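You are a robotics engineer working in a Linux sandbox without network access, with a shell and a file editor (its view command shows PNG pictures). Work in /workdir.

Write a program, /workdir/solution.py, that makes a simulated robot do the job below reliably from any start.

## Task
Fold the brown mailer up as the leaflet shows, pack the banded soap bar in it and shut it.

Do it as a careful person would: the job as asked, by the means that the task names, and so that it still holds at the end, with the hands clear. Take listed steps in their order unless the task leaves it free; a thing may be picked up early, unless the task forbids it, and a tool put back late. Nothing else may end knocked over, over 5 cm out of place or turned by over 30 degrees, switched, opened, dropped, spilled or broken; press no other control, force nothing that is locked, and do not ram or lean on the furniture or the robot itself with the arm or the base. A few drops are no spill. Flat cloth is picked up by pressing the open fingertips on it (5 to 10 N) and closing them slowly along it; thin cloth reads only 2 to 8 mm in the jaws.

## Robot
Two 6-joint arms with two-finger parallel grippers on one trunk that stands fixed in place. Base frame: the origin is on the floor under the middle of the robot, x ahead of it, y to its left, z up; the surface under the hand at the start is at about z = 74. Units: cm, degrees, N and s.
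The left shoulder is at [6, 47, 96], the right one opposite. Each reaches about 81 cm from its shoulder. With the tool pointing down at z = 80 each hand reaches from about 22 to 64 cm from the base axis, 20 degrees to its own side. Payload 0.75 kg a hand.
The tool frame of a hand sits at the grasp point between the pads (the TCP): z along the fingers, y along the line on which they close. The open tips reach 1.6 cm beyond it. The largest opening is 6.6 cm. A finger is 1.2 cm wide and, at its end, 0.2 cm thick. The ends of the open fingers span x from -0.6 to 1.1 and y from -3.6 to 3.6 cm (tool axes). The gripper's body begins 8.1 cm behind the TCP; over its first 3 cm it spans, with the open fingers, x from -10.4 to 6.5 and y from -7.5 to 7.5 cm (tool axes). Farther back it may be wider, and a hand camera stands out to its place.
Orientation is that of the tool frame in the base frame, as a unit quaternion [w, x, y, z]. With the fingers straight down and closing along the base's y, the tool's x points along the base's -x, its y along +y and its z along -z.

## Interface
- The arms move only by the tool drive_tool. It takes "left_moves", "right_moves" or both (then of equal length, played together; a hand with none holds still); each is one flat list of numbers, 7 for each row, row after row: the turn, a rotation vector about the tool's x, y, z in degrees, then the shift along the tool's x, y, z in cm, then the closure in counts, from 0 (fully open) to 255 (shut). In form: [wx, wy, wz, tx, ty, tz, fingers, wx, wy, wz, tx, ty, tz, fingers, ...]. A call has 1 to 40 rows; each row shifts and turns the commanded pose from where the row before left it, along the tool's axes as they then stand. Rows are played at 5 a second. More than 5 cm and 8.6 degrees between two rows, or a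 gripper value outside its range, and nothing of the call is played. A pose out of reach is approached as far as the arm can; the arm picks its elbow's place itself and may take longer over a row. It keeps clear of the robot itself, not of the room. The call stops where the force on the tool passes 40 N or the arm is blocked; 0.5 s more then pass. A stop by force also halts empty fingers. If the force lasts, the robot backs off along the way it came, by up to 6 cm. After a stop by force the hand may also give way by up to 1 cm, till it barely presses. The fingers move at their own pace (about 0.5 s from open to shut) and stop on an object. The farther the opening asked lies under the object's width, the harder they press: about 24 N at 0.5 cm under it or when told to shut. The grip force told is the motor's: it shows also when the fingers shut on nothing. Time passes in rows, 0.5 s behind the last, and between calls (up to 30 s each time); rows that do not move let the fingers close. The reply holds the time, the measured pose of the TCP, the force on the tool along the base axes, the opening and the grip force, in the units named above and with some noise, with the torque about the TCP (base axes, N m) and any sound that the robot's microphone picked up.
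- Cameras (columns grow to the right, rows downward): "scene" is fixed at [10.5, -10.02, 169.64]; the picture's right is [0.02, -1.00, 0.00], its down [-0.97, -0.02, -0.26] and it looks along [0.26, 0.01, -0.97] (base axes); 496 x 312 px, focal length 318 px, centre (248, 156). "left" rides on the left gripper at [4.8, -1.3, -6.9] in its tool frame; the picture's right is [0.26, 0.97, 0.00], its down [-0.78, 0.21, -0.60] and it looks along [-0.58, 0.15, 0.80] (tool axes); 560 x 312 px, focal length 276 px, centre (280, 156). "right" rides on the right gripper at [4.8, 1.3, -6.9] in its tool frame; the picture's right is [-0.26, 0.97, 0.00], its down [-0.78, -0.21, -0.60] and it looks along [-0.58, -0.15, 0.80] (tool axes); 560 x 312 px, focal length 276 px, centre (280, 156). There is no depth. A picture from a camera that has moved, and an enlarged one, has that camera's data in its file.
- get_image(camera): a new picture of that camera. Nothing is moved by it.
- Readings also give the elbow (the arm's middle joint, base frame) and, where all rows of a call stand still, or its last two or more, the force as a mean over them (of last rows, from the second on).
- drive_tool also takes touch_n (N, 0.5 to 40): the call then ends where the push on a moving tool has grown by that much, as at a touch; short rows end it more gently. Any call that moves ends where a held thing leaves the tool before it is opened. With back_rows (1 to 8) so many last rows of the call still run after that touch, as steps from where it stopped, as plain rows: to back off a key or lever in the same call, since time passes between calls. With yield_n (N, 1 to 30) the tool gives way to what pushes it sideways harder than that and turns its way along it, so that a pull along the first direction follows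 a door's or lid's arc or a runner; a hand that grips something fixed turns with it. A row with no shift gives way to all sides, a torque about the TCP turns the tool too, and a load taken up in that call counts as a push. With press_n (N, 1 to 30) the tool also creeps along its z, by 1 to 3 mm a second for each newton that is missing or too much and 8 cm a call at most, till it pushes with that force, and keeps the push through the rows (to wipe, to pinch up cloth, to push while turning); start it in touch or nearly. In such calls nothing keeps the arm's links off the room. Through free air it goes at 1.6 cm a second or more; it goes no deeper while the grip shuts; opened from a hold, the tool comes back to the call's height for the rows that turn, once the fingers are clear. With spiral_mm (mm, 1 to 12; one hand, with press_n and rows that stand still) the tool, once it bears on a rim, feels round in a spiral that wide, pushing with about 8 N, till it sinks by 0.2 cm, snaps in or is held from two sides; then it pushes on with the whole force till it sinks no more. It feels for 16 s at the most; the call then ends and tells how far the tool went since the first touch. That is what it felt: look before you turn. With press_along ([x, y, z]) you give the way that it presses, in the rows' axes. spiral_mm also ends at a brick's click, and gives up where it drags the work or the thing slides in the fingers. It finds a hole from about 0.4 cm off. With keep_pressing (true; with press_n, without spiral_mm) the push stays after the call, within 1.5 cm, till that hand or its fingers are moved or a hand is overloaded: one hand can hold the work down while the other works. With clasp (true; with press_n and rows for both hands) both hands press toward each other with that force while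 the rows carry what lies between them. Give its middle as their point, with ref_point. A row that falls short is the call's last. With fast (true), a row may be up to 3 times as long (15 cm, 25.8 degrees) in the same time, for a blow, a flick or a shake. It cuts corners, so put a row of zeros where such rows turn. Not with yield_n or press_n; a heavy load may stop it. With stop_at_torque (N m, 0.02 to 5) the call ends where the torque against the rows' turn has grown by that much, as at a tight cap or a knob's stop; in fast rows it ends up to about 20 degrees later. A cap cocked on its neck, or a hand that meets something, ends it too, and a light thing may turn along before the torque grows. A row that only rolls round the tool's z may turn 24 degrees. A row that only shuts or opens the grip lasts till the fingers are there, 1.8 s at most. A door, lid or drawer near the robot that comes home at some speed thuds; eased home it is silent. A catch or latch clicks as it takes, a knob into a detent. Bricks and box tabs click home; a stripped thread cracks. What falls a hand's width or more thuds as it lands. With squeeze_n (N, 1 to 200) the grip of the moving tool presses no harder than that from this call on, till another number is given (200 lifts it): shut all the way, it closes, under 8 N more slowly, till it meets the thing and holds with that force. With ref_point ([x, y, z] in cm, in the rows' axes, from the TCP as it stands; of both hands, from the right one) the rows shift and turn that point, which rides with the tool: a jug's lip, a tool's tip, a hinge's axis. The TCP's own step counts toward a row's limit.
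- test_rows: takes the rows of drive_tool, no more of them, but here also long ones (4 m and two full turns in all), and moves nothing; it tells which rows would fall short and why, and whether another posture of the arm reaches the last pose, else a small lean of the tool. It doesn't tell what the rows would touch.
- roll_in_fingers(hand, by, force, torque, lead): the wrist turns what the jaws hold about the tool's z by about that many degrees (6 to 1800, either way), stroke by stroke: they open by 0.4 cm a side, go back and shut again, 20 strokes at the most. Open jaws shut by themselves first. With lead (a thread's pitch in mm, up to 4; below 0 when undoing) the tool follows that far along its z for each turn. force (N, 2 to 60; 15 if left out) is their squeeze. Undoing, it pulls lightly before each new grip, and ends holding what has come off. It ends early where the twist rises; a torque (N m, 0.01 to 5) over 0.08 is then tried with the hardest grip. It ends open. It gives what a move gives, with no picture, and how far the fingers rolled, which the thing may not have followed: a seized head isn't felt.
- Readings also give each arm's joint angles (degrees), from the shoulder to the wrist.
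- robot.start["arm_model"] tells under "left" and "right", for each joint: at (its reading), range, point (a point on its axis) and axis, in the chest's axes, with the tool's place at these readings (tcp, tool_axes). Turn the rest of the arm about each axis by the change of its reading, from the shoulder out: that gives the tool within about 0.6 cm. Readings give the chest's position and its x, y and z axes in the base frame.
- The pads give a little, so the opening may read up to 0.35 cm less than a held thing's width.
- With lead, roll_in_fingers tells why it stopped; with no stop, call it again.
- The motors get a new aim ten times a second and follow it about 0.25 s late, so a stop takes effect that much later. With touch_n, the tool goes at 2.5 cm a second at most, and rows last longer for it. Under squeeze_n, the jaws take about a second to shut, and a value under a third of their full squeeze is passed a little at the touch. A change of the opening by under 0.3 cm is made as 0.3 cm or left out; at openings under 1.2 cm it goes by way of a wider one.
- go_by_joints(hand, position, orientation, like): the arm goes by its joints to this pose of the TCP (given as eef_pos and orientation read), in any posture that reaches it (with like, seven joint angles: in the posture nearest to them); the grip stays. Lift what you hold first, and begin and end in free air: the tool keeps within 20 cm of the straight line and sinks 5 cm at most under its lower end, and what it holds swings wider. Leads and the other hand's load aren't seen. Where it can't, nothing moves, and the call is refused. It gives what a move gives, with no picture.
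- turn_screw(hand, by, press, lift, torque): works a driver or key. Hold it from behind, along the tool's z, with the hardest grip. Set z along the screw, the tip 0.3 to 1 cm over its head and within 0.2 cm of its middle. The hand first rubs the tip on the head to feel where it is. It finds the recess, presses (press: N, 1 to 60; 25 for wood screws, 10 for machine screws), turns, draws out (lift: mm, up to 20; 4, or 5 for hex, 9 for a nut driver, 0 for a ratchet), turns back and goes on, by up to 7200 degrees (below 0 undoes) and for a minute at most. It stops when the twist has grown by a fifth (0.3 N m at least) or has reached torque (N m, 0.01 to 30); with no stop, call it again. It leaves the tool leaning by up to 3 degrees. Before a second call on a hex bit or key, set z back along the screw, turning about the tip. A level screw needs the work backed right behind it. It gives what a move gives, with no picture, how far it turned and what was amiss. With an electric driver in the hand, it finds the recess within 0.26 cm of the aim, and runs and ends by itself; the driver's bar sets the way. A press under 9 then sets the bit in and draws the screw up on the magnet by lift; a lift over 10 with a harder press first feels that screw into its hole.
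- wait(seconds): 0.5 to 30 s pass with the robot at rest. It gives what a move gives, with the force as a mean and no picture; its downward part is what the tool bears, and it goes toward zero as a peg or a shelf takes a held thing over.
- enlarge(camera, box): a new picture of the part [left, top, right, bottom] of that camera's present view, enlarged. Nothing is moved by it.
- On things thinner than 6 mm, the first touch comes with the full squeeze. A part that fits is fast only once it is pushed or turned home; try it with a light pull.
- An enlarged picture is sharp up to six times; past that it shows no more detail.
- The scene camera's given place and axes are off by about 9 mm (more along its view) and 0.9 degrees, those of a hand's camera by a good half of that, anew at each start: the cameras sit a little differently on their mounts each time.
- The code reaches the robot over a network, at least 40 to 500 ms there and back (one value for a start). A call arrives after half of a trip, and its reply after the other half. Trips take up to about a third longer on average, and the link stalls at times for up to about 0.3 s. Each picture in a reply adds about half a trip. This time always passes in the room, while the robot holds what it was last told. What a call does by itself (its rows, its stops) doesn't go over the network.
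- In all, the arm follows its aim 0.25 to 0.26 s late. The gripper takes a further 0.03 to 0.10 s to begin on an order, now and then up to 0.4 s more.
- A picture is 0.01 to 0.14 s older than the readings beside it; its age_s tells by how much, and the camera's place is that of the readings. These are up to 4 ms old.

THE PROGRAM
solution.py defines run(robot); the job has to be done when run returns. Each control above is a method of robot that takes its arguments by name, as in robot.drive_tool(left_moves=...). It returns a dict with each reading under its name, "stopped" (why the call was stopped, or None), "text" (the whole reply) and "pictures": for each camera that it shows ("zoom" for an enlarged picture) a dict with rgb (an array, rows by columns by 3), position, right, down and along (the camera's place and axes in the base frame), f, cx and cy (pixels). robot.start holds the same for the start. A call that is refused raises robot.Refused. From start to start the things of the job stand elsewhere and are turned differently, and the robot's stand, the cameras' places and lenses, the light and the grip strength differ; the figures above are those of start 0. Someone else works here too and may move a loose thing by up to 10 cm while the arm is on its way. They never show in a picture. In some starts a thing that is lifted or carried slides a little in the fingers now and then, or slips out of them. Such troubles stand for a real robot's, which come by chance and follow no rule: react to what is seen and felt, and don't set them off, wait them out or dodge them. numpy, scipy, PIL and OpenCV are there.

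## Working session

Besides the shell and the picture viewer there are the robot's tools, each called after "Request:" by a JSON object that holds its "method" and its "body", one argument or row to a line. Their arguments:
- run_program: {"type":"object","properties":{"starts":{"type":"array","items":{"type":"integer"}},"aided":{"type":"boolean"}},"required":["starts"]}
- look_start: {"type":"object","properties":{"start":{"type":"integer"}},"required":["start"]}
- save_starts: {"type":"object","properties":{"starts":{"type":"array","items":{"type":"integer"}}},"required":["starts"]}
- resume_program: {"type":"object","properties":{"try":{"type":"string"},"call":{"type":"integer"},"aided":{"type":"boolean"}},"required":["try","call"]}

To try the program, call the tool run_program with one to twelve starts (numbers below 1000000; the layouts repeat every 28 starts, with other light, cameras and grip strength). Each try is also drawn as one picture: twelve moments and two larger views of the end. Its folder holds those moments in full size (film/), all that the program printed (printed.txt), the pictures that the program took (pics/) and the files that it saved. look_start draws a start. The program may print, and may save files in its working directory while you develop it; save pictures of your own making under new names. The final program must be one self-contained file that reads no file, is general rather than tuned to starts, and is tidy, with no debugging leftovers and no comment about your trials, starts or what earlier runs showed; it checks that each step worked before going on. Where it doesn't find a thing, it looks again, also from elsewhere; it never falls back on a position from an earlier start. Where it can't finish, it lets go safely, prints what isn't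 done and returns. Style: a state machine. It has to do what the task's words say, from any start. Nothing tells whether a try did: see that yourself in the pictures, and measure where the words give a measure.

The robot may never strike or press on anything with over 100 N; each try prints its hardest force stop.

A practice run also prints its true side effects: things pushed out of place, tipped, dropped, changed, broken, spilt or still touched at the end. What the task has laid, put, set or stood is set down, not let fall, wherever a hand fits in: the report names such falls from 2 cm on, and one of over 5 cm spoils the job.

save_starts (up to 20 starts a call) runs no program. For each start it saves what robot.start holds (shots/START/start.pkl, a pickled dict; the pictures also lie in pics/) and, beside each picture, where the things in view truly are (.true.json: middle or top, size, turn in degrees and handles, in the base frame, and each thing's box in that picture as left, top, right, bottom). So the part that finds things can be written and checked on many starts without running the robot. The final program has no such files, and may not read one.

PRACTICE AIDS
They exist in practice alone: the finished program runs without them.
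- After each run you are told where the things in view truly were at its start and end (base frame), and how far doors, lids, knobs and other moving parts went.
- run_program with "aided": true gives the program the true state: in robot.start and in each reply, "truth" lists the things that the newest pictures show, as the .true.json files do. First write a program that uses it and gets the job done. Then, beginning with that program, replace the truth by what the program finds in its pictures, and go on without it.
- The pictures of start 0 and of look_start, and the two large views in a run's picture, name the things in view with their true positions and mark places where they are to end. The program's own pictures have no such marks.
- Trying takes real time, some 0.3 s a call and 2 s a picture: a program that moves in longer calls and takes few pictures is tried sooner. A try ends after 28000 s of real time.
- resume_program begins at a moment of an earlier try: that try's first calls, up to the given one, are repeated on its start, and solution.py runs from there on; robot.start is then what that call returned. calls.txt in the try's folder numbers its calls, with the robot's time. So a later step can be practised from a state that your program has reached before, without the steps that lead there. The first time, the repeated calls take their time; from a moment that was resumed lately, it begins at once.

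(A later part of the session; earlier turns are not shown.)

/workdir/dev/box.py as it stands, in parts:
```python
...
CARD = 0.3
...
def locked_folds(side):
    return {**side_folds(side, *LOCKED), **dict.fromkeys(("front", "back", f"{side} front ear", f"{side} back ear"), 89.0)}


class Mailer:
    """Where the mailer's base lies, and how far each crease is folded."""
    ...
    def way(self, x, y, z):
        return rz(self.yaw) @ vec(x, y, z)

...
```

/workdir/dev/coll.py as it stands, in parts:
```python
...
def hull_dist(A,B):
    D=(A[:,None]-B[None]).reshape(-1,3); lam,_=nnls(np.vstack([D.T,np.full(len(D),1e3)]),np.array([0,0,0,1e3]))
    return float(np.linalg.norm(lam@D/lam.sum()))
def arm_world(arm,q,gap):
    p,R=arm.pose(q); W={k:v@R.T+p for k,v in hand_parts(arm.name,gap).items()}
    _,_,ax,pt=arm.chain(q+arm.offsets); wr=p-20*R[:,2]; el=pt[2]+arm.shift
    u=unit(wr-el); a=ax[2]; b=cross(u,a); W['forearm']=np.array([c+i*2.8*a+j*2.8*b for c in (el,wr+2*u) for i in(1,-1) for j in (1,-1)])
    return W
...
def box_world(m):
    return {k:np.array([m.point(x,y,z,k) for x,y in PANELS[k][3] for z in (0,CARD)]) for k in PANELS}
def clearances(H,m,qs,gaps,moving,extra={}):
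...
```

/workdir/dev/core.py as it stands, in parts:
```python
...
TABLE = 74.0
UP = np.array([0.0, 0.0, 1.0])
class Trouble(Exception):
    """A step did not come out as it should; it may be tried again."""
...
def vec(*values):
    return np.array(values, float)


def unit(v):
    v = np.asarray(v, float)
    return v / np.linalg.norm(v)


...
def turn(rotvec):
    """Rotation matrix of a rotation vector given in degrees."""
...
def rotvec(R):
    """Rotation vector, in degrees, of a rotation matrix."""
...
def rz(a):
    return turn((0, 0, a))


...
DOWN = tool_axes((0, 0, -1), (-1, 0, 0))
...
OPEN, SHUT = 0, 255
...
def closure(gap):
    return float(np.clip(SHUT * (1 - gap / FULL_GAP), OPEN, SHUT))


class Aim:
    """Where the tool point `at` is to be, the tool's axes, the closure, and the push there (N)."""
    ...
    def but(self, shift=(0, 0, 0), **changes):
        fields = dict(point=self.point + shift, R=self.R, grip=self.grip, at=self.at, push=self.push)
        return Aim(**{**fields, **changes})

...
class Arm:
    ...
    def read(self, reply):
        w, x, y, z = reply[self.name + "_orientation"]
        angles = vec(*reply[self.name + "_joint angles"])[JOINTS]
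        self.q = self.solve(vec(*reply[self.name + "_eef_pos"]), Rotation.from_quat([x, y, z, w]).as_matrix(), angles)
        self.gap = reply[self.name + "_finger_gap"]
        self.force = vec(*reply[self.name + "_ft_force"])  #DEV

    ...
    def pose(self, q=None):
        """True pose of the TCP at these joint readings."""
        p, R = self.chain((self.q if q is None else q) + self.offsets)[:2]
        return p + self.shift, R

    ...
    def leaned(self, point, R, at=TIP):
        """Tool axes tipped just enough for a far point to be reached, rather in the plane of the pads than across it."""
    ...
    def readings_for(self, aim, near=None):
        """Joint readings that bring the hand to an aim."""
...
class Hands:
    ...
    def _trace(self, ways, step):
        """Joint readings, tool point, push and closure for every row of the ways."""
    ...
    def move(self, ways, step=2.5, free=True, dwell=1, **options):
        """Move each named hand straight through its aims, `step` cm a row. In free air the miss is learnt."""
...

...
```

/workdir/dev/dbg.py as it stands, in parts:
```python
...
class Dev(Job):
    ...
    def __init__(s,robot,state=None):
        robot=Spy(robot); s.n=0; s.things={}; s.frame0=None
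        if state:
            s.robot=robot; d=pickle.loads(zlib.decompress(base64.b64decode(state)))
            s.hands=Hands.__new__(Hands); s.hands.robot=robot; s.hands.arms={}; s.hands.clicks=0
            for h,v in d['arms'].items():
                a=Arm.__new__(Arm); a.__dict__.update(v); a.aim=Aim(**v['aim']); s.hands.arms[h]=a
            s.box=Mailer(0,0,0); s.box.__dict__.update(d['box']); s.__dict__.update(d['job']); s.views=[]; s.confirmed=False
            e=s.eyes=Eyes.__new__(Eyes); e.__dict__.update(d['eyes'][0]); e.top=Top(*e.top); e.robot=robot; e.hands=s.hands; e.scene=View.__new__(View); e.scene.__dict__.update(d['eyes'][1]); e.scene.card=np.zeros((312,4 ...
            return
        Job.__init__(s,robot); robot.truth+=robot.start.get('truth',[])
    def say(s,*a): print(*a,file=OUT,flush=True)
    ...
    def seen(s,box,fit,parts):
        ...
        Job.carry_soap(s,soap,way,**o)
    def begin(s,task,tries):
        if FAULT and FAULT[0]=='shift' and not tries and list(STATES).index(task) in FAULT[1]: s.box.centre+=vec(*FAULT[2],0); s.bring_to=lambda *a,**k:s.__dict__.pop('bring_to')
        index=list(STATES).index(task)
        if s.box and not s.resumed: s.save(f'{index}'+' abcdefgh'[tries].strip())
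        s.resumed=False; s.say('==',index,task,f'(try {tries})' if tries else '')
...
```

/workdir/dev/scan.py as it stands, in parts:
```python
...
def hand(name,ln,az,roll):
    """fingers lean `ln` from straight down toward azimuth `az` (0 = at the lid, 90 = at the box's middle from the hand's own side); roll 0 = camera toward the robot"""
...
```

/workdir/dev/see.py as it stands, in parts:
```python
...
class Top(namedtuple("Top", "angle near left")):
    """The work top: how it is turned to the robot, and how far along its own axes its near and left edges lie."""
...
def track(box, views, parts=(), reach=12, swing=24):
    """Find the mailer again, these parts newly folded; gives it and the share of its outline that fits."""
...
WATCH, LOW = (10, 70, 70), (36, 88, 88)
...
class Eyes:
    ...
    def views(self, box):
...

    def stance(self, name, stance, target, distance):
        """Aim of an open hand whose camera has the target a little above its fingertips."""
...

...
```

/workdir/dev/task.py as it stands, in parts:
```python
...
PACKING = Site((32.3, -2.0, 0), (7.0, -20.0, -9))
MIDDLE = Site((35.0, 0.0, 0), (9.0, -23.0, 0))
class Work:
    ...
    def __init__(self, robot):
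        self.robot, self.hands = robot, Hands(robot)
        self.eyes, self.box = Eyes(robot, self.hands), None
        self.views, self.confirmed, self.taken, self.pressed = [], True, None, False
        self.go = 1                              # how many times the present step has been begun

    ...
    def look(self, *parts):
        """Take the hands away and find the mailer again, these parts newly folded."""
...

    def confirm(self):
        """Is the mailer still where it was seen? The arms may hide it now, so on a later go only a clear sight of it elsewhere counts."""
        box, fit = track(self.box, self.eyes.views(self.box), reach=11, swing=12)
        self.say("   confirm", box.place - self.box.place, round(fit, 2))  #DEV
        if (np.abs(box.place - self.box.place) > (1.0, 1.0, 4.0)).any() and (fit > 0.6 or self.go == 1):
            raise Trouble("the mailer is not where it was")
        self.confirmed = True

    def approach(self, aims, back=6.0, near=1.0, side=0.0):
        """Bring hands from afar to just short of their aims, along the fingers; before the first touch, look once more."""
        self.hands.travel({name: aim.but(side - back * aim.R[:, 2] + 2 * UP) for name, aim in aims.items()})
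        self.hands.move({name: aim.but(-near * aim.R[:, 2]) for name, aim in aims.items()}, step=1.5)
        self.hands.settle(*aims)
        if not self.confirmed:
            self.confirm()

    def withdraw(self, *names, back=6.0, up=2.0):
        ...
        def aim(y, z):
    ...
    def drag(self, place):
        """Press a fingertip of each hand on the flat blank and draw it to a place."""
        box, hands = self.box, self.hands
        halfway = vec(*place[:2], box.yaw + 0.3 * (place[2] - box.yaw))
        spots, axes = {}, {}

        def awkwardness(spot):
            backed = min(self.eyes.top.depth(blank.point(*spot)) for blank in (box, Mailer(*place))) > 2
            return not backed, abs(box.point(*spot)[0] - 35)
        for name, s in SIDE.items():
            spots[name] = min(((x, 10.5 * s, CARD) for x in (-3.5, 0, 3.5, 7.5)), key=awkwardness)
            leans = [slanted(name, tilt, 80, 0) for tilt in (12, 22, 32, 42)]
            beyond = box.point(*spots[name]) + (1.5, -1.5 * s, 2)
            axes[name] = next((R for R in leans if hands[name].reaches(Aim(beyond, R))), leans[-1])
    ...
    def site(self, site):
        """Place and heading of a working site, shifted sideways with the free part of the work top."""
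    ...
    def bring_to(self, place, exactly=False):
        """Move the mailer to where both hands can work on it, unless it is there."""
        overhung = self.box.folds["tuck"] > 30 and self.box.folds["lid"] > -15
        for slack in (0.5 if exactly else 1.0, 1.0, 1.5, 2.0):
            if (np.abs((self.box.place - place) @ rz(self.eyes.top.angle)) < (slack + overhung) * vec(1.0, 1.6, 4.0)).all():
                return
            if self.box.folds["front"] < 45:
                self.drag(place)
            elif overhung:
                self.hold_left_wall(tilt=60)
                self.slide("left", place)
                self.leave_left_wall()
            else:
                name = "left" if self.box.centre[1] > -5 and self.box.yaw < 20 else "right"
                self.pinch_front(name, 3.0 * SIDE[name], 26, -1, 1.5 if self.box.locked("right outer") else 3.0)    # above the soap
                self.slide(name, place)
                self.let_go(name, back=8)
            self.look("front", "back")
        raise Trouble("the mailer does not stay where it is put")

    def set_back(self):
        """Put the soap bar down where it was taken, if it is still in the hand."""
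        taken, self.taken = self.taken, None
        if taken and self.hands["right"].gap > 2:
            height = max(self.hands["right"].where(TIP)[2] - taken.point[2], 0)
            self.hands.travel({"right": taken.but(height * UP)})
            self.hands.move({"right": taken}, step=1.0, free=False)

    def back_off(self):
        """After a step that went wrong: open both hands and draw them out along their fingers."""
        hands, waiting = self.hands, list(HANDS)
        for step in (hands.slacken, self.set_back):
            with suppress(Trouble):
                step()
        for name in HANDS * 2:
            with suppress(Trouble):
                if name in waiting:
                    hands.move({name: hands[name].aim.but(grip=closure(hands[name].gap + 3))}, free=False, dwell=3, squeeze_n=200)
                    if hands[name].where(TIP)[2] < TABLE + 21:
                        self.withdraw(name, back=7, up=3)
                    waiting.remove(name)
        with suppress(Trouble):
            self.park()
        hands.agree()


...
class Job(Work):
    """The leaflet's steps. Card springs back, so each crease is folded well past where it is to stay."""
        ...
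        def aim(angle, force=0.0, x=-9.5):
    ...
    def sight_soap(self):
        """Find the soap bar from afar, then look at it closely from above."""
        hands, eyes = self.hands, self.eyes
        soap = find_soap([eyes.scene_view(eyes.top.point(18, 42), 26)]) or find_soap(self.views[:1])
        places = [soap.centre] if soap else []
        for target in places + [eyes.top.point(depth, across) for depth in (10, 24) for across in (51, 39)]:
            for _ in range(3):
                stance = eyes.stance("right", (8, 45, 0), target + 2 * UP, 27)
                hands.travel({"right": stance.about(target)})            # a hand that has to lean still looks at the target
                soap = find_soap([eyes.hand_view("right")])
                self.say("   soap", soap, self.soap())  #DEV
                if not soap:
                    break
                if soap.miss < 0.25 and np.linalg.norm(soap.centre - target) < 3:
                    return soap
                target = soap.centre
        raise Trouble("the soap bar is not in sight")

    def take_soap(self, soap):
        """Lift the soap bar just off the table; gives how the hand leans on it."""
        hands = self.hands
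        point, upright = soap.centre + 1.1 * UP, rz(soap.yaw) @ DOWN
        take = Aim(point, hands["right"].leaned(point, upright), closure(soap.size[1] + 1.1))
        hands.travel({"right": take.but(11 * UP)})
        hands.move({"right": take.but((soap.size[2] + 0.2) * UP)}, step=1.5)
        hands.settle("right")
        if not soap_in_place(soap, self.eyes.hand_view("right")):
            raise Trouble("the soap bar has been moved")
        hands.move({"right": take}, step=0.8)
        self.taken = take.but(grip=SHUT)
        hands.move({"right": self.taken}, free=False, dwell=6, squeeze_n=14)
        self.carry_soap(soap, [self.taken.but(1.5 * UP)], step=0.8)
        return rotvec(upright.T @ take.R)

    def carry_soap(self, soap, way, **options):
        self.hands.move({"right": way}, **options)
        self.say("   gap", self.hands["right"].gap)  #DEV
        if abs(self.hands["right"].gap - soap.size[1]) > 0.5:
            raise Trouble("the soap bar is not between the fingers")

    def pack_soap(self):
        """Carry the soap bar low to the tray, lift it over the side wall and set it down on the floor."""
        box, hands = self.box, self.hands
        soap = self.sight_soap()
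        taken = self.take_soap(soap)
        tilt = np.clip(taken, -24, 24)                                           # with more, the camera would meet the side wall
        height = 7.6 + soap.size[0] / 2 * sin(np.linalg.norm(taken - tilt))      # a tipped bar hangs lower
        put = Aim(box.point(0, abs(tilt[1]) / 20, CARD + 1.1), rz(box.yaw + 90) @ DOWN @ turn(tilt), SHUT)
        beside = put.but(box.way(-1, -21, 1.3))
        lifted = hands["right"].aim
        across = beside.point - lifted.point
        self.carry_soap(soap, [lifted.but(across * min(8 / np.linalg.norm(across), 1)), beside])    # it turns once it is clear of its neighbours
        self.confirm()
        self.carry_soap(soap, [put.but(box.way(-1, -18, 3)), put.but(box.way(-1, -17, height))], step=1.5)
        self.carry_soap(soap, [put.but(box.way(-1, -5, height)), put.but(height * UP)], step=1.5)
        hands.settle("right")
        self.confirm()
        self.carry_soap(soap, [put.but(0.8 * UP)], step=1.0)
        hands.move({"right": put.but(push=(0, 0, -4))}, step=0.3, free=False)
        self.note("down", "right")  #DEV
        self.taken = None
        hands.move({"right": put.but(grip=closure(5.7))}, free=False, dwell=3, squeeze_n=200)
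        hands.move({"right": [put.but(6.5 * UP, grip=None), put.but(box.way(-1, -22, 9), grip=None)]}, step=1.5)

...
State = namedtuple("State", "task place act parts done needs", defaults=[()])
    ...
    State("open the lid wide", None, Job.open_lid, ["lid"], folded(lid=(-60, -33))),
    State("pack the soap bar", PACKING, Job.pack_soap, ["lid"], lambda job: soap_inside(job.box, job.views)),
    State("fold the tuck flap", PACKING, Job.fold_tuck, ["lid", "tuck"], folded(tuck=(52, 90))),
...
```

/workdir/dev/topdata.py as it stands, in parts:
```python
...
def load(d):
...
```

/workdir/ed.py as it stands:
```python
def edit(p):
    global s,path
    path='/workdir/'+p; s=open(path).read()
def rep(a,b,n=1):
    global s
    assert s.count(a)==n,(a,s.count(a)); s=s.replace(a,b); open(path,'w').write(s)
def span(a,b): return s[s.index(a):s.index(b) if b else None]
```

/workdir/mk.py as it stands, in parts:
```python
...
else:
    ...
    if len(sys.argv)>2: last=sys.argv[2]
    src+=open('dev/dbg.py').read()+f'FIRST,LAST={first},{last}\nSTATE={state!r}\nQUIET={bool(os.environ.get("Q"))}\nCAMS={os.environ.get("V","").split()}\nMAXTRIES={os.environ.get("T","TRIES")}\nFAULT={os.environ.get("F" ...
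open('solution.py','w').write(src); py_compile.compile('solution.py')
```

```bash
cd /workdir; cat > dev/carryscan.py <<'EOF'
import sys,pickle
exec(''.join(open(f'/workdir/dev/{f}.py').read() for f in('core','box','see','task','coll')))
np.set_printoptions(precision=1,suppress=True,linewidth=200)
class Rob:
    start=pickle.load(open('/workdir/shots/5/start.pkl','rb'))
job=Job(Rob()); H=job.hands; A=H['right']
FOLDS={**locked_folds('left'),**locked_folds('right'),'lid':-43}
def clear(q,box,gap=5.1):
    W=arm_world(A,q,gap); best=(4.0,'')
    for k,P in W.items():
        for n,C in BW.items():
            if (P.min(0)-C.max(0)).max()>best[0] or (C.min(0)-P.max(0)).max()>best[0]: continue
            best=min(best,(hull_dist(P,C),k[0]))
    return best
def case(slant,xy,yaw,path,shift=None):
    global BW
    job.eyes.top=Top(45,24.5,-2) if slant else Top(0,19.5,23.5); A.stretch=56.3 if slant else 58.3
    place=job.site(PACKING)
    if shift: place=shift(place,vec(*xy,74))
    box=Mailer(*place,FOLDS); BW={k:v for k,v in box_world(box).items() if k in('lid','tuck','right wing','right outer','back')}
    point,upright=vec(*xy,75.1),rz(yaw)@DOWN
    take=Aim(point,A.leaned(point,upright),SHUT)
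    full=rotvec(upright.T@take.R); tilt=np.clip(full,-24,24)
    put=Aim(box.point(0,abs(tilt[1])/20,CARD+1.1),rz(box.yaw+90)@DOWN@turn(tilt),SHUT)
    beside=put.but(box.way(-1,-21,1.3))
    try: A.goal=A.readings_for(take.but(11*UP))
    except Trouble: return ' T  '
    A.aim=take.but(11*UP); lifted=take.but(1.5*UP)
    try:
        rows,_=H._trace({'right':[take,lifted,*path(box,lifted,beside)]},2.5); n=len(rows['right'])
        rows,_=H._trace({'right':[take,lifted,*path(box,lifted,beside),put.but(box.way(-1,-18,3)),put.but(box.way(-1,-17,7.6)),put.but(7.6*UP),put]},2.5)
    except Trouble as e: return ' X  '
    q=np.array([r[0] for r in rows['right']])
    c=min(clear(v,box) for v in q[:n])
    flag='5' if q[:,4].min()<12 else '4' if abs(q[:,3]).max()>165 else '6' if abs(q[:,5]).max()>165 else 'L' if not np.allclose(A.pose(q[-1])[1],put.R,atol=.06) else ' '
    return f'{min(c[0],3.9)*10:2.0f}{c[1] or " "}{flag}'
def old(box,lifted,beside):
    across=beside.point-lifted.point
    return [lifted.but(across*min(8/np.linalg.norm(across),1)),beside]
def straight(box,lifted,beside): return [lifted.but(point=beside.point),beside]
def table(slant,path,yaws,shift=None):
    print('slant',slant,path.__name__,'yaws',yaws,'(clearance mm)')
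    xs,ys=((55,59,63,67),(-20,-16,-12,-8,-4)) if slant else ((28,34,40,46,52,58),(-28,-25,-22,-19,-16))
    print('     '+''.join(f'y={y}'.ljust(4*len(yaws)+2) for y in ys))
    for x in xs: print(f'x={x}',' |'.join(''.join(case(slant,(x,y),yaw,path,shift) for yaw in yaws) for y in ys))
if __name__=='__main__':
    for p in(old,straight):
        table(0,p,(-5,15,35)); table(1,p,(25,52))
EOF
time python3 dev/carryscan.py
```

```text
slant 0 old yaws (-5, 15, 35) (clearance mm)
     y=-28         y=-25         y=-22         y=-19         y=-16         
x=28 29d 29d 29d  |29d 29d 29d  |29d 29d 29d  |29d 26f 22f  | 4f  0f  0f 
x=34 29d 29d 29d  |29d 29d 21d  |29d 26d  0d  |10f  0d  0d  | 0d  0d  0f 
x=40 26d 25d 24d  |26d 25d 16d  | 3r  3r  9f  | 0f  0f  0f  | 0f  0f  0d 
x=46 15d 15d 13d  |13d 12d 11d  | 7r  6r  5r  | 1r  0f  0r  | 0c  0r  0f 
x=52 13d 11d 11d  |11d 10d  9d  | 7r  7r  7d  | 2f  0f  0f  | 0r  0r  0f 
x=58 11d 10d 10d  |10d  8d  8d  | 8r  6d  6d  | 5f  5f  4f  | 0f  0f  0f 
slant 1 old yaws (25, 52) (clearance mm)
     y=-20     y=-16     y=-12     y=-8      y=-4      
x=55 11dL10dL |18rL17dL | 5fL 9fL | 0rL 0fL | 0r  0r 
x=59 29dL30dL |26rL35dL | 9r 19f  | 0f  1f  | 0r  0f 
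x=63 39 L39   |33r 39   |16r 30f  | 0r513f  | 0r5 1r5
x=67 39  39   |39r 39   |22r539   | 6r523f  | X   X  
slant 0 straight yaws (-5, 15, 35) (clearance mm)
     y=-28         y=-25         y=-22         y=-19         y=-16         
x=28 29d 29d 29d  |29d 29d 29d  |29d 29d 29d  |29d 26f 22f  | 4f  0f  0f 
x=34 29d 29d 29d  |29d 29d 21d  |29d 26d  0d  |10f  0d  0d  | 0d  0d  0f 
x=40 29d 29d 24d  |29d 25r 19d  | 3r  3r  9f  | 0f  0f  0f  | 0f  0f  0d 
x=46 29d 29d 20d  |26r 20r 17d  | 7r  6r  5r  | 0f  0f  0f  | 0c  0r  0f 
x=52 29d 29d 19d  |23r 18r 17d  | 9r  8r  8r  | 4r  3r  0f  | 0f  0f  0f 
x=58 29d 25r 17d  |21r 15r 16d  | 9r  9r 10r  | 5r  5r  5f  | 0f  0f  0f 
slant 1 straight yaws (25, 52) (clearance mm)
     y=-20     y=-16     y=-12     y=-8      y=-4      
x=55 18dL11dL |15rL18dL | 4fL11fL | 0fL 0fL | 0r5 0r5
x=59 31rL30dL |18rL34fL | 8r 18f  | 0f5 1f5 | 0r5 X  
x=63 35rL39   |22r 39 5 | 9r526f5 | 0r5 X   | X   X  
x=67 39r5 X   |27r5 X   |12r5 X   | X   X   | X   X  
real	0m13.460s
user	0m13.382s
sys	0m0.115s
```

```bash
cd /workdir; cat > /tmp/t7.py <<'EOF'
exec(open('/workdir/dev/carryscan.py').read().split("if __name__")[0])
def room(place,soap):
    x,y,_=(soap-vec(*place[:2],74))@rz(place[2])
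    aside=min(y+25,4 if job.slanting else 13)*(y>-22 and x<27)
    return place+rz(place[2])@(0,aside,0)
def lane(box,lifted,beside):
    past=beside.but(box.way(9,-3,0))
    if job.slanting:
        swing=rotvec(lifted.R.T@beside.R)
        return [lifted.but(8*unit(past.point-lifted.point)),past.but(R=lifted.R@turn(0.6*swing)),beside]
    behind=(lifted.point-past.point)@box.way(1,0,0)>0
    return [past.but(R=lifted.R)]*int(behind)+[beside.but(R=lifted.R),beside]
def lane2(box,lifted,beside):
    past=beside.but(box.way(9,-3,0))
    way=[past]*int((lifted.point-past.point)@box.way(1,0,0)>0)+[beside]
    if job.slanting: return [lifted.but(8*unit(past.point-lifted.point)),*way]
    return [a.but(R=lifted.R) for a in way]+[beside]
table(0,lane,(-5,15,35),room); table(1,lane,(25,52),room); table(1,lane2,(25,52),room)
# the two hands, the left one parked
job.eyes.top=Top(0,19.5,23.5); A.stretch=58.3
x,y,_=job.site(MIDDLE); ql=H['left'].readings_for(job.eyes.stance('left',WATCH,vec(x,y+7,TABLE),35.5))
print(H['left'].pose(ql)[0])
for aside in(0,4,8,13):
    box=Mailer(32.3,-2+aside,0,FOLDS); out=[]
    for h in(7.6,0):
        put=Aim(box.point(0,0,CARD+1.1+h),rz(90)@DOWN,SHUT); q=A.readings_for(put)
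        c=clearances(H,box,{'left':ql,'right':q},{'left':6.6,'right':5.1},['right'])
        out.append((round(np.linalg.norm(rotvec(put.R.T@A.pose(q)[1]))),{k:round(v,1) for k,v in c.items() if v<1.5}))
    print(aside,out)
EOF
python3 /tmp/t7.py
```

```text
slant 0 lane yaws (-5, 15, 35) (clearance mm)
     y=-28         y=-25         y=-22         y=-19         y=-16         
x=28 29d 29d 29d  |29d 29d 29d  |29d 29d 29d  |29dL29dL29dL |29dL29dL29dL
x=34 29d 29d 29d  |29d 29d 21d  |29d 29d 29d  |29dL29dL29dL |29dL29dL29dL
x=40 29d 29d 24d  |29d 25r 19d  |29d 29d 21d  |29dL29dL21dL |29dL29dL21dL
x=46 29d 29d 20d  |29d 29d 20d  |29d 29d 20d  |29dL29dL20dL |29dL29dL20dL
x=52 29d 29d 20d  |29d 29d 20d  |29d 29d 20d  |29dL29dL20dL |29dL29dL20dL
x=58 29d 29d 20d  |29d 29d 20d  |29d 29d 20d  |37d 37d 27d  |39 L38rL33dL
slant 1 lane yaws (25, 52) (clearance mm)
     y=-20     y=-16     y=-12     y=-8      y=-4      
x=55 14dL14dL |26dL26dL |33rL36dL |19rL28rL | 0rL 8rL
x=59 35dL34dL |39 L39 L |39 L39 L |25rL39 L | 3rL22rL
x=63 39 L39   |39  39   |35r 39   |16r535r  | X  20r5
x=67 39  39   |39 539   |39 539   | X  39   | X   X  
slant 1 lane2 yaws (25, 52) (clearance mm)
     y=-20     y=-16     y=-12     y=-8      y=-4      
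x=55 13dL13dL |25dL25dL |33rL36dL |19rL28rL | 0rL 8rL
x=59 34dL36dL |39 L39 L |39 L39 L |25rL39 L | 3rL22rL
x=63 39 L39   |39  39   |36r 39   |16r 36r  | 0r520r5
x=67 39  39   |39  39   |39 539   |31r539   | X   X  
[27.7 19.4 97.1]
0 [(0, {}), (0, {'r.finger+1/front': 0.7, 'r.finger-1/back': 0.6, 'r.finger-1/lid': 0.6})]
4 [(0, {}), (0, {'r.finger+1/front': 0.7, 'r.finger-1/back': 0.6, 'r.finger-1/lid': 0.6})]
8 [(5, {}), (4, {'r.finger+1/front': 0.6, 'r.finger-1/back': 0.6, 'r.finger-1/lid': 0.6})]
13 [(18, {'l.finger+1/r.dummy': 1.1}), (17, {'r.finger+1/front': 0.3, 'r.finger-1/back': 0.5, 'r.finger-1/lid': 0.5, 'r.rail/lid': 1.4, 'r.cam/right top': 1.5})]
```

```bash
cd /workdir; cp dev/task.py old/task_141.py; cat > /tmp/e.py <<'EOF'
exec(open('/workdir/ed.py').read())
edit('dev/task.py')
rep('''        self.views, self.confirmed, self.taken, self.pressed = [], True, None, False
''','''        self.views, self.confirmed, self.pressed = [], True, False
        self.route = []                          # the way that the soap bar has come, while it is in the hand
''')
rep(span('    def confirm(self):','    def approach('),'''    def confirm(self, hidden=False):
        """Is the mailer still where it was seen? If the arms may hide it, on a later go only a clear sight of it elsewhere counts."""
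        box, fit = track(self.box, self.eyes.views(self.box), reach=11, swing=12)
        self.say("   confirm", box.place - self.box.place, round(fit, 2))  #DEV
        doubtful = hidden and fit < 0.6 and self.go > 1
        if (np.abs(box.place - self.box.place) > (1.0, 1.0, 4.0)).any() and not doubtful:
            raise Trouble("the mailer is not where it was")
        self.confirmed = True

''')
rep('''        if not self.confirmed:
            self.confirm()
''','''        if not self.confirmed:
            self.confirm(hidden=True)
''')
rep('''        """Move the mailer to where both hands can work on it, unless it is there."""
        overhung = self.box.folds["tuck"] > 30 and self.box.folds["lid"] > -15
        for slack in (0.5 if exactly else 1.0, 1.0, 1.5, 2.0):
            if (np.abs((self.box.place - place) @ rz(self.eyes.top.angle)) < (slack + overhung) * vec(1.0, 1.6, 4.0)).all():
                return
''','''        """Move the mailer to where both hands can work on it, unless it is there; tells whether it had to be moved."""
        overhung = self.box.folds["tuck"] > 30 and self.box.folds["lid"] > -15
        for moves, slack in enumerate((0.5 if exactly else 1.0, 1.0, 1.5, 2.0)):
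            if (np.abs((self.box.place - place) @ rz(self.eyes.top.angle)) < (slack + overhung) * vec(1.0, 1.6, 4.0)).all():
                return moves > 0
''')
rep(span('    def set_back(self):','    def back_off('),'''    def set_back(self):
        """Take the soap bar back the way it came and put it down, if it is still in the hand."""
        way, self.route = self.route[::-1], []
        if way and self.hands["right"].gap > 2:
            self.hands.move({"right": way}, step=1.2, free=False)

''')
rep('''        """Find the soap bar from afar, then look at it closely from above."""
''','''        """Find the soap bar from afar, then look at it closely from above; None if it is nowhere to be seen."""
''')
rep('''                target = soap.centre
        raise Trouble("the soap bar is not in sight")
''','''                target = soap.centre
        return None

    def make_room(self, soap):
        """Slide the mailer aside if its lid would be in the hand's way at the soap bar, or may be hiding it."""
        place = self.site(PACKING)
        x, y, _ = (soap.centre - (*place[:2], TABLE)) @ rz(place[2]) if soap else np.zeros(3)
        if y > -22 and x < 27:
            place += rz(place[2]) @ (0, min(y + 25, 4 if self.slanting else 11), 0)
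        return self.bring_to(place)
''')
rep('''        self.taken = take.but(grip=SHUT)
        hands.move({"right": self.taken}, free=False, dwell=6, squeeze_n=14)
        self.carry_soap(soap, [self.taken.but(1.5 * UP)], step=0.8)
''','''        self.route = [take.but(grip=SHUT)]
        hands.move({"right": self.route}, free=False, dwell=6, squeeze_n=14)
        self.carry_soap(soap, [take.but(1.5 * UP, grip=SHUT)], step=0.8)
''')
rep('''        self.hands.move({"right": way}, **options)
        self.say("   gap"''','''        self.hands.move({"right": way}, **options)
        self.route += way
        self.say("   gap"''')
rep('''        box, hands = self.box, self.hands
        soap = self.sight_soap()
        taken = self.take_soap(soap)
''','''        soap = self.sight_soap()
        if self.make_room(soap):
            soap = self.sight_soap()
        if not soap:
            raise Trouble("the soap bar is not in sight")
        box, hands, taken = self.box, self.hands, self.take_soap(soap)
''')
rep(span('''        beside = put.but(box.way(-1, -21, 1.3))''','''        self.confirm()
        self.carry_soap(soap, [put.but(box.way(-1, -18, 3))'''),'''        self.carry_soap(soap, self.way_round_lid(put.but(box.way(-1, -21, 1.3))))
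''')
rep('''    def pack_soap(self):
''','''    def way_round_lid(self, beside):
        """From where the soap bar was lifted to an aim beside the tray, wide of the lid's wing."""
        lifted, past = self.hands["right"].aim, beside.but(self.box.way(9, -3, 0))
        way = [past, beside] if (lifted.point - past.point) @ self.box.way(1, 0, 0) > 0 else [beside]
        if self.slanting:        # a leaning hand passes over the wing, so it turns once it is clear of the other soaps
            return [lifted.but(8 * unit(past.point - lifted.point)), *way]
        return [*(aim.but(R=lifted.R) for aim in way), beside]

    def pack_soap(self):
''')
rep('        self.taken = None\n','        self.route = []\n')
rep('State("pack the soap bar", PACKING,','State("pack the soap bar", None,')
edit('dev/dbg.py')
rep("s.views=[]; s.confirmed=False","s.views=[]; s.confirmed=False; s.route=[]")
EOF
python3 /tmp/e.py; grep -n "taken\b" dev/task.py; grep -n "confirm(" dev/task.py; awk '/def sight_soap/{f=1} /# -- the lid/{f=0} f{print}' dev/task.py; Q=1 ./mk.py - 13
```

```text
683:        box, hands, taken = self.box, self.hands, self.take_soap(soap)
684:        tilt = np.clip(taken, -24, 24)                                           # with more, the camera would meet the side wall
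685:        height = 7.6 + soap.size[0] / 2 * sin(np.linalg.norm(taken - tilt))      # a tipped bar hangs lower
63:    def confirm(self, hidden=False):
78:            self.confirm(hidden=True)
688:        self.confirm()
692:        self.confirm()
    def sight_soap(self):
        """Find the soap bar from afar, then look at it closely from above; None if it is nowhere to be seen."""
        hands, eyes = self.hands, self.eyes
        soap = find_soap([eyes.scene_view(eyes.top.point(18, 42), 26)]) or find_soap(self.views[:1])
        places = [soap.centre] if soap else []
        for target in places + [eyes.top.point(depth, across) for depth in (10, 24) for across in (51, 39)]:
            for _ in range(3):
                stance = eyes.stance("right", (8, 45, 0), target + 2 * UP, 27)
                hands.travel({"right": stance.about(target)})            # a hand that has to lean still looks at the target
                soap = find_soap([eyes.hand_view("right")])
                self.say("   soap", soap, self.soap())  #DEV
                if not soap:
                    break
                if soap.miss < 0.25 and np.linalg.norm(soap.centre - target) < 3:
                    return soap
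                target = soap.centre
        return None

    def make_room(self, soap):
        """Slide the mailer aside if its lid would be in the hand's way at the soap bar, or may be hiding it."""
        place = self.site(PACKING)
        x, y, _ = (soap.centre - (*place[:2], TABLE)) @ rz(place[2]) if soap else np.zeros(3)
        if y > -22 and x < 27:
            place += rz(place[2]) @ (0, min(y + 25, 4 if self.slanting else 11), 0)
        return self.bring_to(place)

    def take_soap(self, soap):
        """Lift the soap bar just off the table; gives how the hand leans on it."""
        hands = self.hands
        point, upright = soap.centre + 1.1 * UP, rz(soap.yaw) @ DOWN
        take = Aim(point, hands["right"].leaned(point, upright), closure(soap.size[1] + 1.1))
        hands.travel({"right": take.but(11 * UP)})
        hands.move({"right": take.but((soap.size[2] + 0.2) * UP)}, step=1.5)
        hands.settle("right")
        if not soap_in_place(soap, self.eyes.hand_view("right")):
            raise Trouble("the soap bar has been moved")
        hands.move({"right": take}, step=0.8)
        self.route = [take.but(grip=SHUT)]
        hands.move({"right": self.route}, free=False, dwell=6, squeeze_n=14)
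        self.carry_soap(soap, [take.but(1.5 * UP, grip=SHUT)], step=0.8)
        return rotvec(upright.T @ take.R)

    def carry_soap(self, soap, way, **options):
        self.hands.move({"right": way}, **options)
        self.route += way
        self.say("   gap", self.hands["right"].gap)  #DEV
        if abs(self.hands["right"].gap - soap.size[1]) > 0.5:
            raise Trouble("the soap bar is not between the fingers")

    def way_round_lid(self, beside):
        """From where the soap bar was lifted to an aim beside the tray, wide of the lid's wing."""
        lifted, past = self.hands["right"].aim, beside.but(self.box.way(9, -3, 0))
        way = [past, beside] if (lifted.point - past.point) @ self.box.way(1, 0, 0) > 0 else [beside]
        if self.slanting:        # a leaning hand passes over the wing, so it turns once it is clear of the other soaps
            return [lifted.but(8 * unit(past.point - lifted.point)), *way]
        return [*(aim.but(R=lifted.R) for aim in way), beside]

    def pack_soap(self):
        """Carry the soap bar low to the tray, lift it over the side wall and set it down on the floor."""
        soap = self.sight_soap()
        if self.make_room(soap):
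            soap = self.sight_soap()
        if not soap:
            raise Trouble("the soap bar is not in sight")
        box, hands, taken = self.box, self.hands, self.take_soap(soap)
        tilt = np.clip(taken, -24, 24)                                           # with more, the camera would meet the side wall
        height = 7.6 + soap.size[0] / 2 * sin(np.linalg.norm(taken - tilt))      # a tipped bar hangs lower
        put = Aim(box.point(0, abs(tilt[1]) / 20, CARD + 1.1), rz(box.yaw + 90) @ DOWN @ turn(tilt), SHUT)
        self.carry_soap(soap, self.way_round_lid(put.but(box.way(-1, -21, 1.3))))
        self.confirm()
        self.carry_soap(soap, [put.but(box.way(-1, -18, 3)), put.but(box.way(-1, -17, height))], step=1.5)
        self.carry_soap(soap, [put.but(box.way(-1, -5, height)), put.but(height * UP)], step=1.5)
        hands.settle("right")
        self.confirm()
        self.carry_soap(soap, [put.but(0.8 * UP)], step=1.0)
        hands.move({"right": put.but(push=(0, 0, -4))}, step=0.3, free=False)
        self.note("down", "right")  #DEV
        self.route = []
        hands.move({"right": put.but(grip=closure(5.7))}, free=False, dwell=3, squeeze_n=200)
        hands.move({"right": [put.but(6.5 * UP, grip=None), put.but(box.way(-1, -22, 9), grip=None)]}, step=1.5)
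```

```bash
cd /workdir; Q=1 ./mk.py
```

```text
(no output)
```

Request:
{"method": "run_program", "body": {
  "starts": [401,379],
  "aided": true
}}

```text
start 401: the program ran to its end; ended at 1203 s after 570 calls; force stops 0; side effects: none; picture: runs/142_start401/film.png
truly, at the start (base frame, cm): brown mailer middle [33.7, 0.8, 74.1], turned -55.0 degrees; banded soap bar middle [41.2, -26.3, 75.5], turned -168.0 degrees; brown mailer inside top [34.0, 1.0, 74.3], turned -55.0 degrees; brown mailer left back ear middle [34.0, 14.0, 74.1], turned to 0.0 degrees (shut 90.0, open 0.0); brown mailer left outer wall middle [27.1, 10.3, 74.1], turned to -0.0 degrees (shut 90.0, open 0.0); brown mailer back wall middle [40.2, 5.3, 74.1], turned to -0.0 degrees (shut 90.0, open 0.0); brown mailer left wall top middle [25.3, 12.9, 74.1], turned to -0.0 degrees (shut 90.0, open 0.0); brown mailer left lid wing middle [41.1, 17.7, 74.1], turned to 0.0 degrees (shut 90.0, open 0.0); brown mailer left inner wall middle [23.6, 15.3, 74.1], turned to -0.0 degrees (shut 90.0, open 0.0); brown mailer lid middle [46.6, 9.7, 74.1], turned to -0.0 degrees (shut 90.0, open 0.0); brown mailer left front ear middle [21.2, 5.2, 74.1], turned to -0.0 degrees (shut 90.0, open 0.0); brown mailer front wall middle [27.2, -3.7, 74.1], turned to 0.0 degrees (shut 90.0, open 0.0); brown mailer right back ear middle [46.2, -3.6, 74.1], turned to 0.0 degrees (shut 90.0, open 0.0); brown mailer tuck flap middle [52.6, 13.9, 74.1], turned to -0.0 degrees (shut 90.0, open 0.0); brown mailer right outer wall middle [40.3, -8.7, 74.1], turned to -0.0 degrees (shut 90.0, open 0.0); brown mailer right lid wing middle [52.1, 1.8, 74.1], turned to 0.0 degrees (shut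 90.0, open 0.0)
truly, at the end (base frame, cm): guest soap middle [32.8, -37.0, 76.7], turned -92.0 degrees; guest soap middle [26.8, -37.0, 76.7], turned -87.0 degrees; guest soap middle [38.8, -37.0, 76.7], turned -88.0 degrees; guest soap middle [44.8, -37.0, 76.7], turned -93.0 degrees; brown mailer right wall top middle [32.7, -12.1, 79.7], turned to 80.8 degrees (shut 90.0, open 0.0); brown mailer right outer wall middle [32.7, -12.4, 76.9], turned to 89.6 degrees (shut 90.0, open 0.0); brown mailer right inner wall middle [32.8, -11.7, 77.1], turned to 98.3 degrees (shut 90.0, open 0.0); brown mailer left wall top middle [33.5, 5.0, 79.7], turned to 81.1 degrees (shut 90.0, open 0.0); brown mailer left outer wall middle [33.5, 5.3, 76.9], turned to 89.6 degrees (shut 90.0, open 0.0); brown mailer left inner wall middle [33.5, 4.6, 77.1], turned to 98.1 degrees (shut 90.0, open 0.0); brown mailer lid middle [33.1, -3.5, 79.4], turned to 91.3 degrees (shut 90.0, open 0.0); brown mailer tuck flap middle [28.2, -3.3, 76.8], turned to 88.3 degrees (shut 90.0, open 0.0); brown mailer front wall middle [27.9, -3.3, 76.9], turned to 89.1 degrees (shut 90.0, open 0.0); brown mailer back wall middle [38.2, -3.8, 76.9], turned to 91.4 degrees (shut 90.0, open 0.0); washcloth middle [34.1, -57.7, 76.0], its own corners [[35.4, -57.5, 74.5], [42.8, -65.9, 74.5], [22.0, -57.0, 74.5], [34.5, -43.8, 74.6]], 40% lying open
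truly, parts that move: brown mailer left back ear turns from 90 (shut) to 0 (open) degrees: 0 at the start, -32.7 to 140.1 on the way, 89.5 at the end; brown mailer left outer wall turns from 90 (shut) to 0 (open) degrees: -0 at the start, -0 to 90.5 on the way, 89.6 at the end; brown mailer back wall turns from 90 (shut) to 0 (open) degrees: -0 at the start, -0 to 149.4 on the way, 91.4 at the end; brown mailer left wall top turns from 90 (shut) to 0 (open) degrees: -0 at the start, -0.1 to 98 on the way, 81.1 at the end; brown mailer left lid wing turns from 90 (shut) to 0 (open) degrees: 0 at the start, -0.7 to 166.7 on the way, 95.1 at the end; brown mailer left inner wall turns from 90 (shut) to 0 (open) degrees: -0 at the start, -0.1 to 110.5 on the way, 98.1 at the end; brown mailer lid turns from 90 (shut) to 0 (open) degrees: -0 at the start, -74.7 to 91.3 on the way, 91.3 at the end; brown mailer left front ear turns from 90 (shut) to 0 (open) degrees: -0 at the start, -5.9 to 147.1 on the way, 89.4 at the end

start 379: the program ran to its end; ended at 1295 s after 612 calls; force stops 0; side effects: none; picture: runs/142_start379/film.png
truly, at the start (base frame, cm): brown mailer middle [42.1, 7.3, 74.1], turned -63.0 degrees; banded soap bar middle [62.3, -13.3, 75.5], turned 25.0 degrees; brown mailer inside top [42.5, 7.5, 74.3], turned -63.0 degrees; brown mailer left outer wall middle [36.9, 17.7, 74.1], turned to -0.0 degrees (shut 90.0, open 0.0); brown mailer left wall top middle [35.5, 20.4, 74.1], turned to -0.0 degrees (shut 90.0, open 0.0); brown mailer left inner wall middle [34.1, 23.1, 74.1], turned to -0.0 degrees (shut 90.0, open 0.0); brown mailer left back ear middle [44.2, 20.4, 74.1], turned to 0.0 degrees (shut 90.0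, open 0.0); brown mailer left front ear middle [30.4, 13.4, 74.1], turned to -0.0 degrees (shut 90.0, open 0.0); brown mailer back wall middle [49.2, 10.9, 74.1], turned to -0.0 degrees (shut 90.0, open 0.0); brown mailer front wall middle [35.1, 3.8, 74.1], turned to 0.0 degrees (shut 90.0, open 0.0); brown mailer left lid wing middle [51.7, 23.1, 74.1], turned to 0.0 degrees (shut 90.0, open 0.0); brown mailer lid middle [56.1, 14.4, 74.1], turned to -0.0 degrees (shut 90.0, open 0.0); brown mailer right outer wall middle [47.4, -3.0, 74.1], turned to -0.0 degrees (shut 90.0, open 0.0); brown mailer right back ear middle [53.9, 1.3, 74.1], turned to 0.0 degrees (shut 90.0, open 0.0); brown mailer right front ear middle [40.1, -5.7, 74.1], turned to -0.0 degrees (shut 90.0, open 0.0); brown mailer tuck flap middle [62.6, 17.8, 74.1], turned to -0.0 degrees (shut 90.0, open 0.0)
truly, at the end (base frame, cm): brown mailer right wall top middle [34.8, -0.9, 79.7], turned to 80.2 degrees (shut 90.0, open 0.0); brown mailer left wall top middle [36.6, 16.0, 79.7], turned to 80.5 degrees (shut 90.0, open 0.0); brown mailer right outer wall middle [34.8, -1.3, 76.9], turned to 89.6 degrees (shut 90.0, open 0.0); brown mailer left outer wall middle [36.7, 16.3, 76.9], turned to 89.6 degrees (shut 90.0, open 0.0); brown mailer right inner wall middle [34.9, -0.6, 77.1], turned to 99.0 degrees (shut 90.0, open 0.0); brown mailer right lid wing middle [35.0, -0.1, 77.4], turned to 90.1 degrees (shut 90.0, open 0.0); brown mailer left inner wall middle [36.6, 15.6, 77.1], turned to 98.6 degrees (shut 90.0, open 0.0); brown mailer lid middle [35.8, 7.5, 79.4], turned to 91.3 degrees (shut 90.0, open 0.0); brown mailer back wall middle [40.8, 7.0, 76.9], turned to 91.4 degrees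 (shut 90.0, open 0.0); brown mailer front wall middle [30.6, 8.1, 76.9], turned to 89.1 degrees (shut 90.0, open 0.0); brown mailer tuck flap middle [30.9, 8.1, 76.8], turned to 88.2 degrees (shut 90.0, open 0.0); guest soap middle [66.3, -21.3, 76.7], turned -42.0 degrees; guest soap middle [70.6, -17.1, 76.7], turned -47.0 degrees; guest soap middle [74.8, -12.9, 76.7], turned -43.0 degrees
truly, parts that move: brown mailer left outer wall turns from 90 (shut) to 0 (open) degrees: -0 at the start, -1.9 to 90.5 on the way, 89.6 at the end; brown mailer left wall top turns from 90 (shut) to 0 (open) degrees: -0 at the start, -0.5 to 95.9 on the way, 80.5 at the end; brown mailer left inner wall turns from 90 (shut) to 0 (open) degrees: -0 at the start, -0.3 to 111.1 on the way, 98.6 at the end; brown mailer left back ear turns from 90 (shut) to 0 (open) degrees: 0 at the start, -34 to 142.3 on the way, 89.5 at the end; brown mailer left front ear turns from 90 (shut) to 0 (open) degrees: -0 at the start, -9.4 to 148.8 on the way, 89.4 at the end; brown mailer back wall turns from 90 (shut) to 0 (open) degrees: -0 at the start, -0.1 to 149.8 on the way, 91.4 at the end; brown mailer front wall turns from 90 (shut) to 0 (open) degrees: 0 at the start, 0 to 139.3 on the way, 89.1 at the end; brown mailer left lid wing turns from 90 (shut) to 0 (open) degrees: 0 at the start, -0.7 to 163.3 on the way, 93.9 at the end
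```

```bash
cd /workdir; for d in runs/142_*; do echo $d; awk '/^== 12/{f=1} /^== 14/{f=0} f{print}' $d/out.txt | sed 's/array//g; s/, size=([^)]*)//' | cut -c1-170; tail -2 $d/out.txt | cut -c1-170; done
```

```text
runs/142_start379
== 12 pack the soap bar 
   soap Soap(centre=([ 63.13, -14.33,  74.  ]), yaw=25.860827109381347, miss=0.0770414454761241) (([ 63.06, -14.15,  24.3 ]), 75.5, 0)
   gap 5.03
   gap 5.03
   confirm [-0.03 -0.05  0.02] 0.87
   gap 5.03
   gap 5.03
   confirm [ 0.05 -0.05 -0.06] 0.8
   gap 5.03
  . down r miss [0.1 0.1 0.4] F [ 8 11  3] gap 5.03
[15] look 937s [36.7  8.  -8.9] fit 0.92 back=89 front=89 lid=-42 | off [-0.  -0.  -0.2]  
== 13 fold the tuck flap 
   confirm [ 0.04 -0.03  0.16] 0.91
  . twisted l miss [ 0.2 -0.   0.1] F [ 3  0 -4] gap 0.18
[16] look 991s [36.9  7.9 -8.8] fit 0.91 back=89 front=89 lid=-42 tuck=66 | off [ 0.  -0.1 -0.1]  
[22] look 1292s [36.7  6.9 -6.3] fit 0.90 back=89 front=89 Lw=98 lid=98 Rw=90 tuck=88 | off [-0.  -0.1  0.4]  lid+7
RESULT 19 1295s
runs/142_start401
== 12 pack the soap bar 
   soap Soap(centre=([ 41.2 , -26.27,  74.  ]), yaw=12.805777367514253, miss=0.07817365940636367) (([  40.92,  -26.42, -168.05]), 75.5, 0)
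   gap 5.02
   gap 5.02
   confirm [-0.03  0.05 -0.04] 0.98
   gap 5.02
   gap 5.02
   confirm [ 0.01  0.   -0.1 ] 0.84
   gap 5.02
  . down r miss [-0.1 -0.1  0.1] F [0 0 4] gap 5.02
[14] look 879s [32.4 -2.1 -0.5] fit 0.99 back=89 front=89 lid=-43 | off [ 0.1 -0.   0.6]  
== 13 fold the tuck flap 
   confirm [-0.18  0.03  0.07] 0.97
  . twisted r miss [-0.3 -0.2  0.2] F [ 0  1 -2] gap 0.22
[15] look 938s [32.4 -2.2 -1.3] fit 0.98 back=89 front=89 lid=-41 tuck=65 | off [ 0.  -0.1  0.7]  
[20] look 1200s [33.  -3.4 -2.3] fit 0.88 back=89 front=89 Lw=98 lid=90 Rw=89 tuck=88 | off [ 0.1  0.2 -0.2]  
RESULT 19 1203s
```

```bash
cd /workdir; cat > /tmp/e.py <<'EOF'
exec(open('/workdir/ed.py').read())
edit('dev/dbg.py')
if 'def relocate' not in s:
  rep('''    def begin(s,task,tries):
''','''    abort=0
    def confirm(s,hidden=False):
        Job.confirm(s,hidden)
        if not hidden and s.abort:
            s.abort-=1
            if not s.abort: raise Trouble('test abort')
    def relocate(s,x,y,yaw,abort):
        home=s.site(PACKING); s.bring_to(home+rz(home[2])@(0,4 if s.slanting else 11,0)); soap=s.sight_soap(); lean=s.take_soap(soap)
        t=Aim(vec(x,y,75.1),rz(yaw)@DOWN@turn(lean),SHUT)
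        Job.carry_soap(s,soap,[t.but(1.5*UP)]); s.hands.move({'right':t},step=.5,free=False); s.route=[]
        s.hands.move({'right':t.but(grip=closure(6.2))},free=False,dwell=3,squeeze_n=200); s.hands.move({'right':t.but(12*UP,grip=None)})
        s.look('lid'); s.bring_to(home); s.abort=abort; s.say('-- relocated',x,y,yaw)
    def begin(s,task,tries):
        if FAULT and FAULT[0]=='soapto' and task=='pack the soap bar' and tries<len(FAULT[1]): s.relocate(*FAULT[1][tries])
''')
EOF
python3 /tmp/e.py; Q=1 F="('soapto',[(45,-22,13,2),(43,-17,12,1),(33,-17,30,0)])" ./mk.py 142_start401:12
```

```text
resume runs/142_start401 call (0.0, 380)
```

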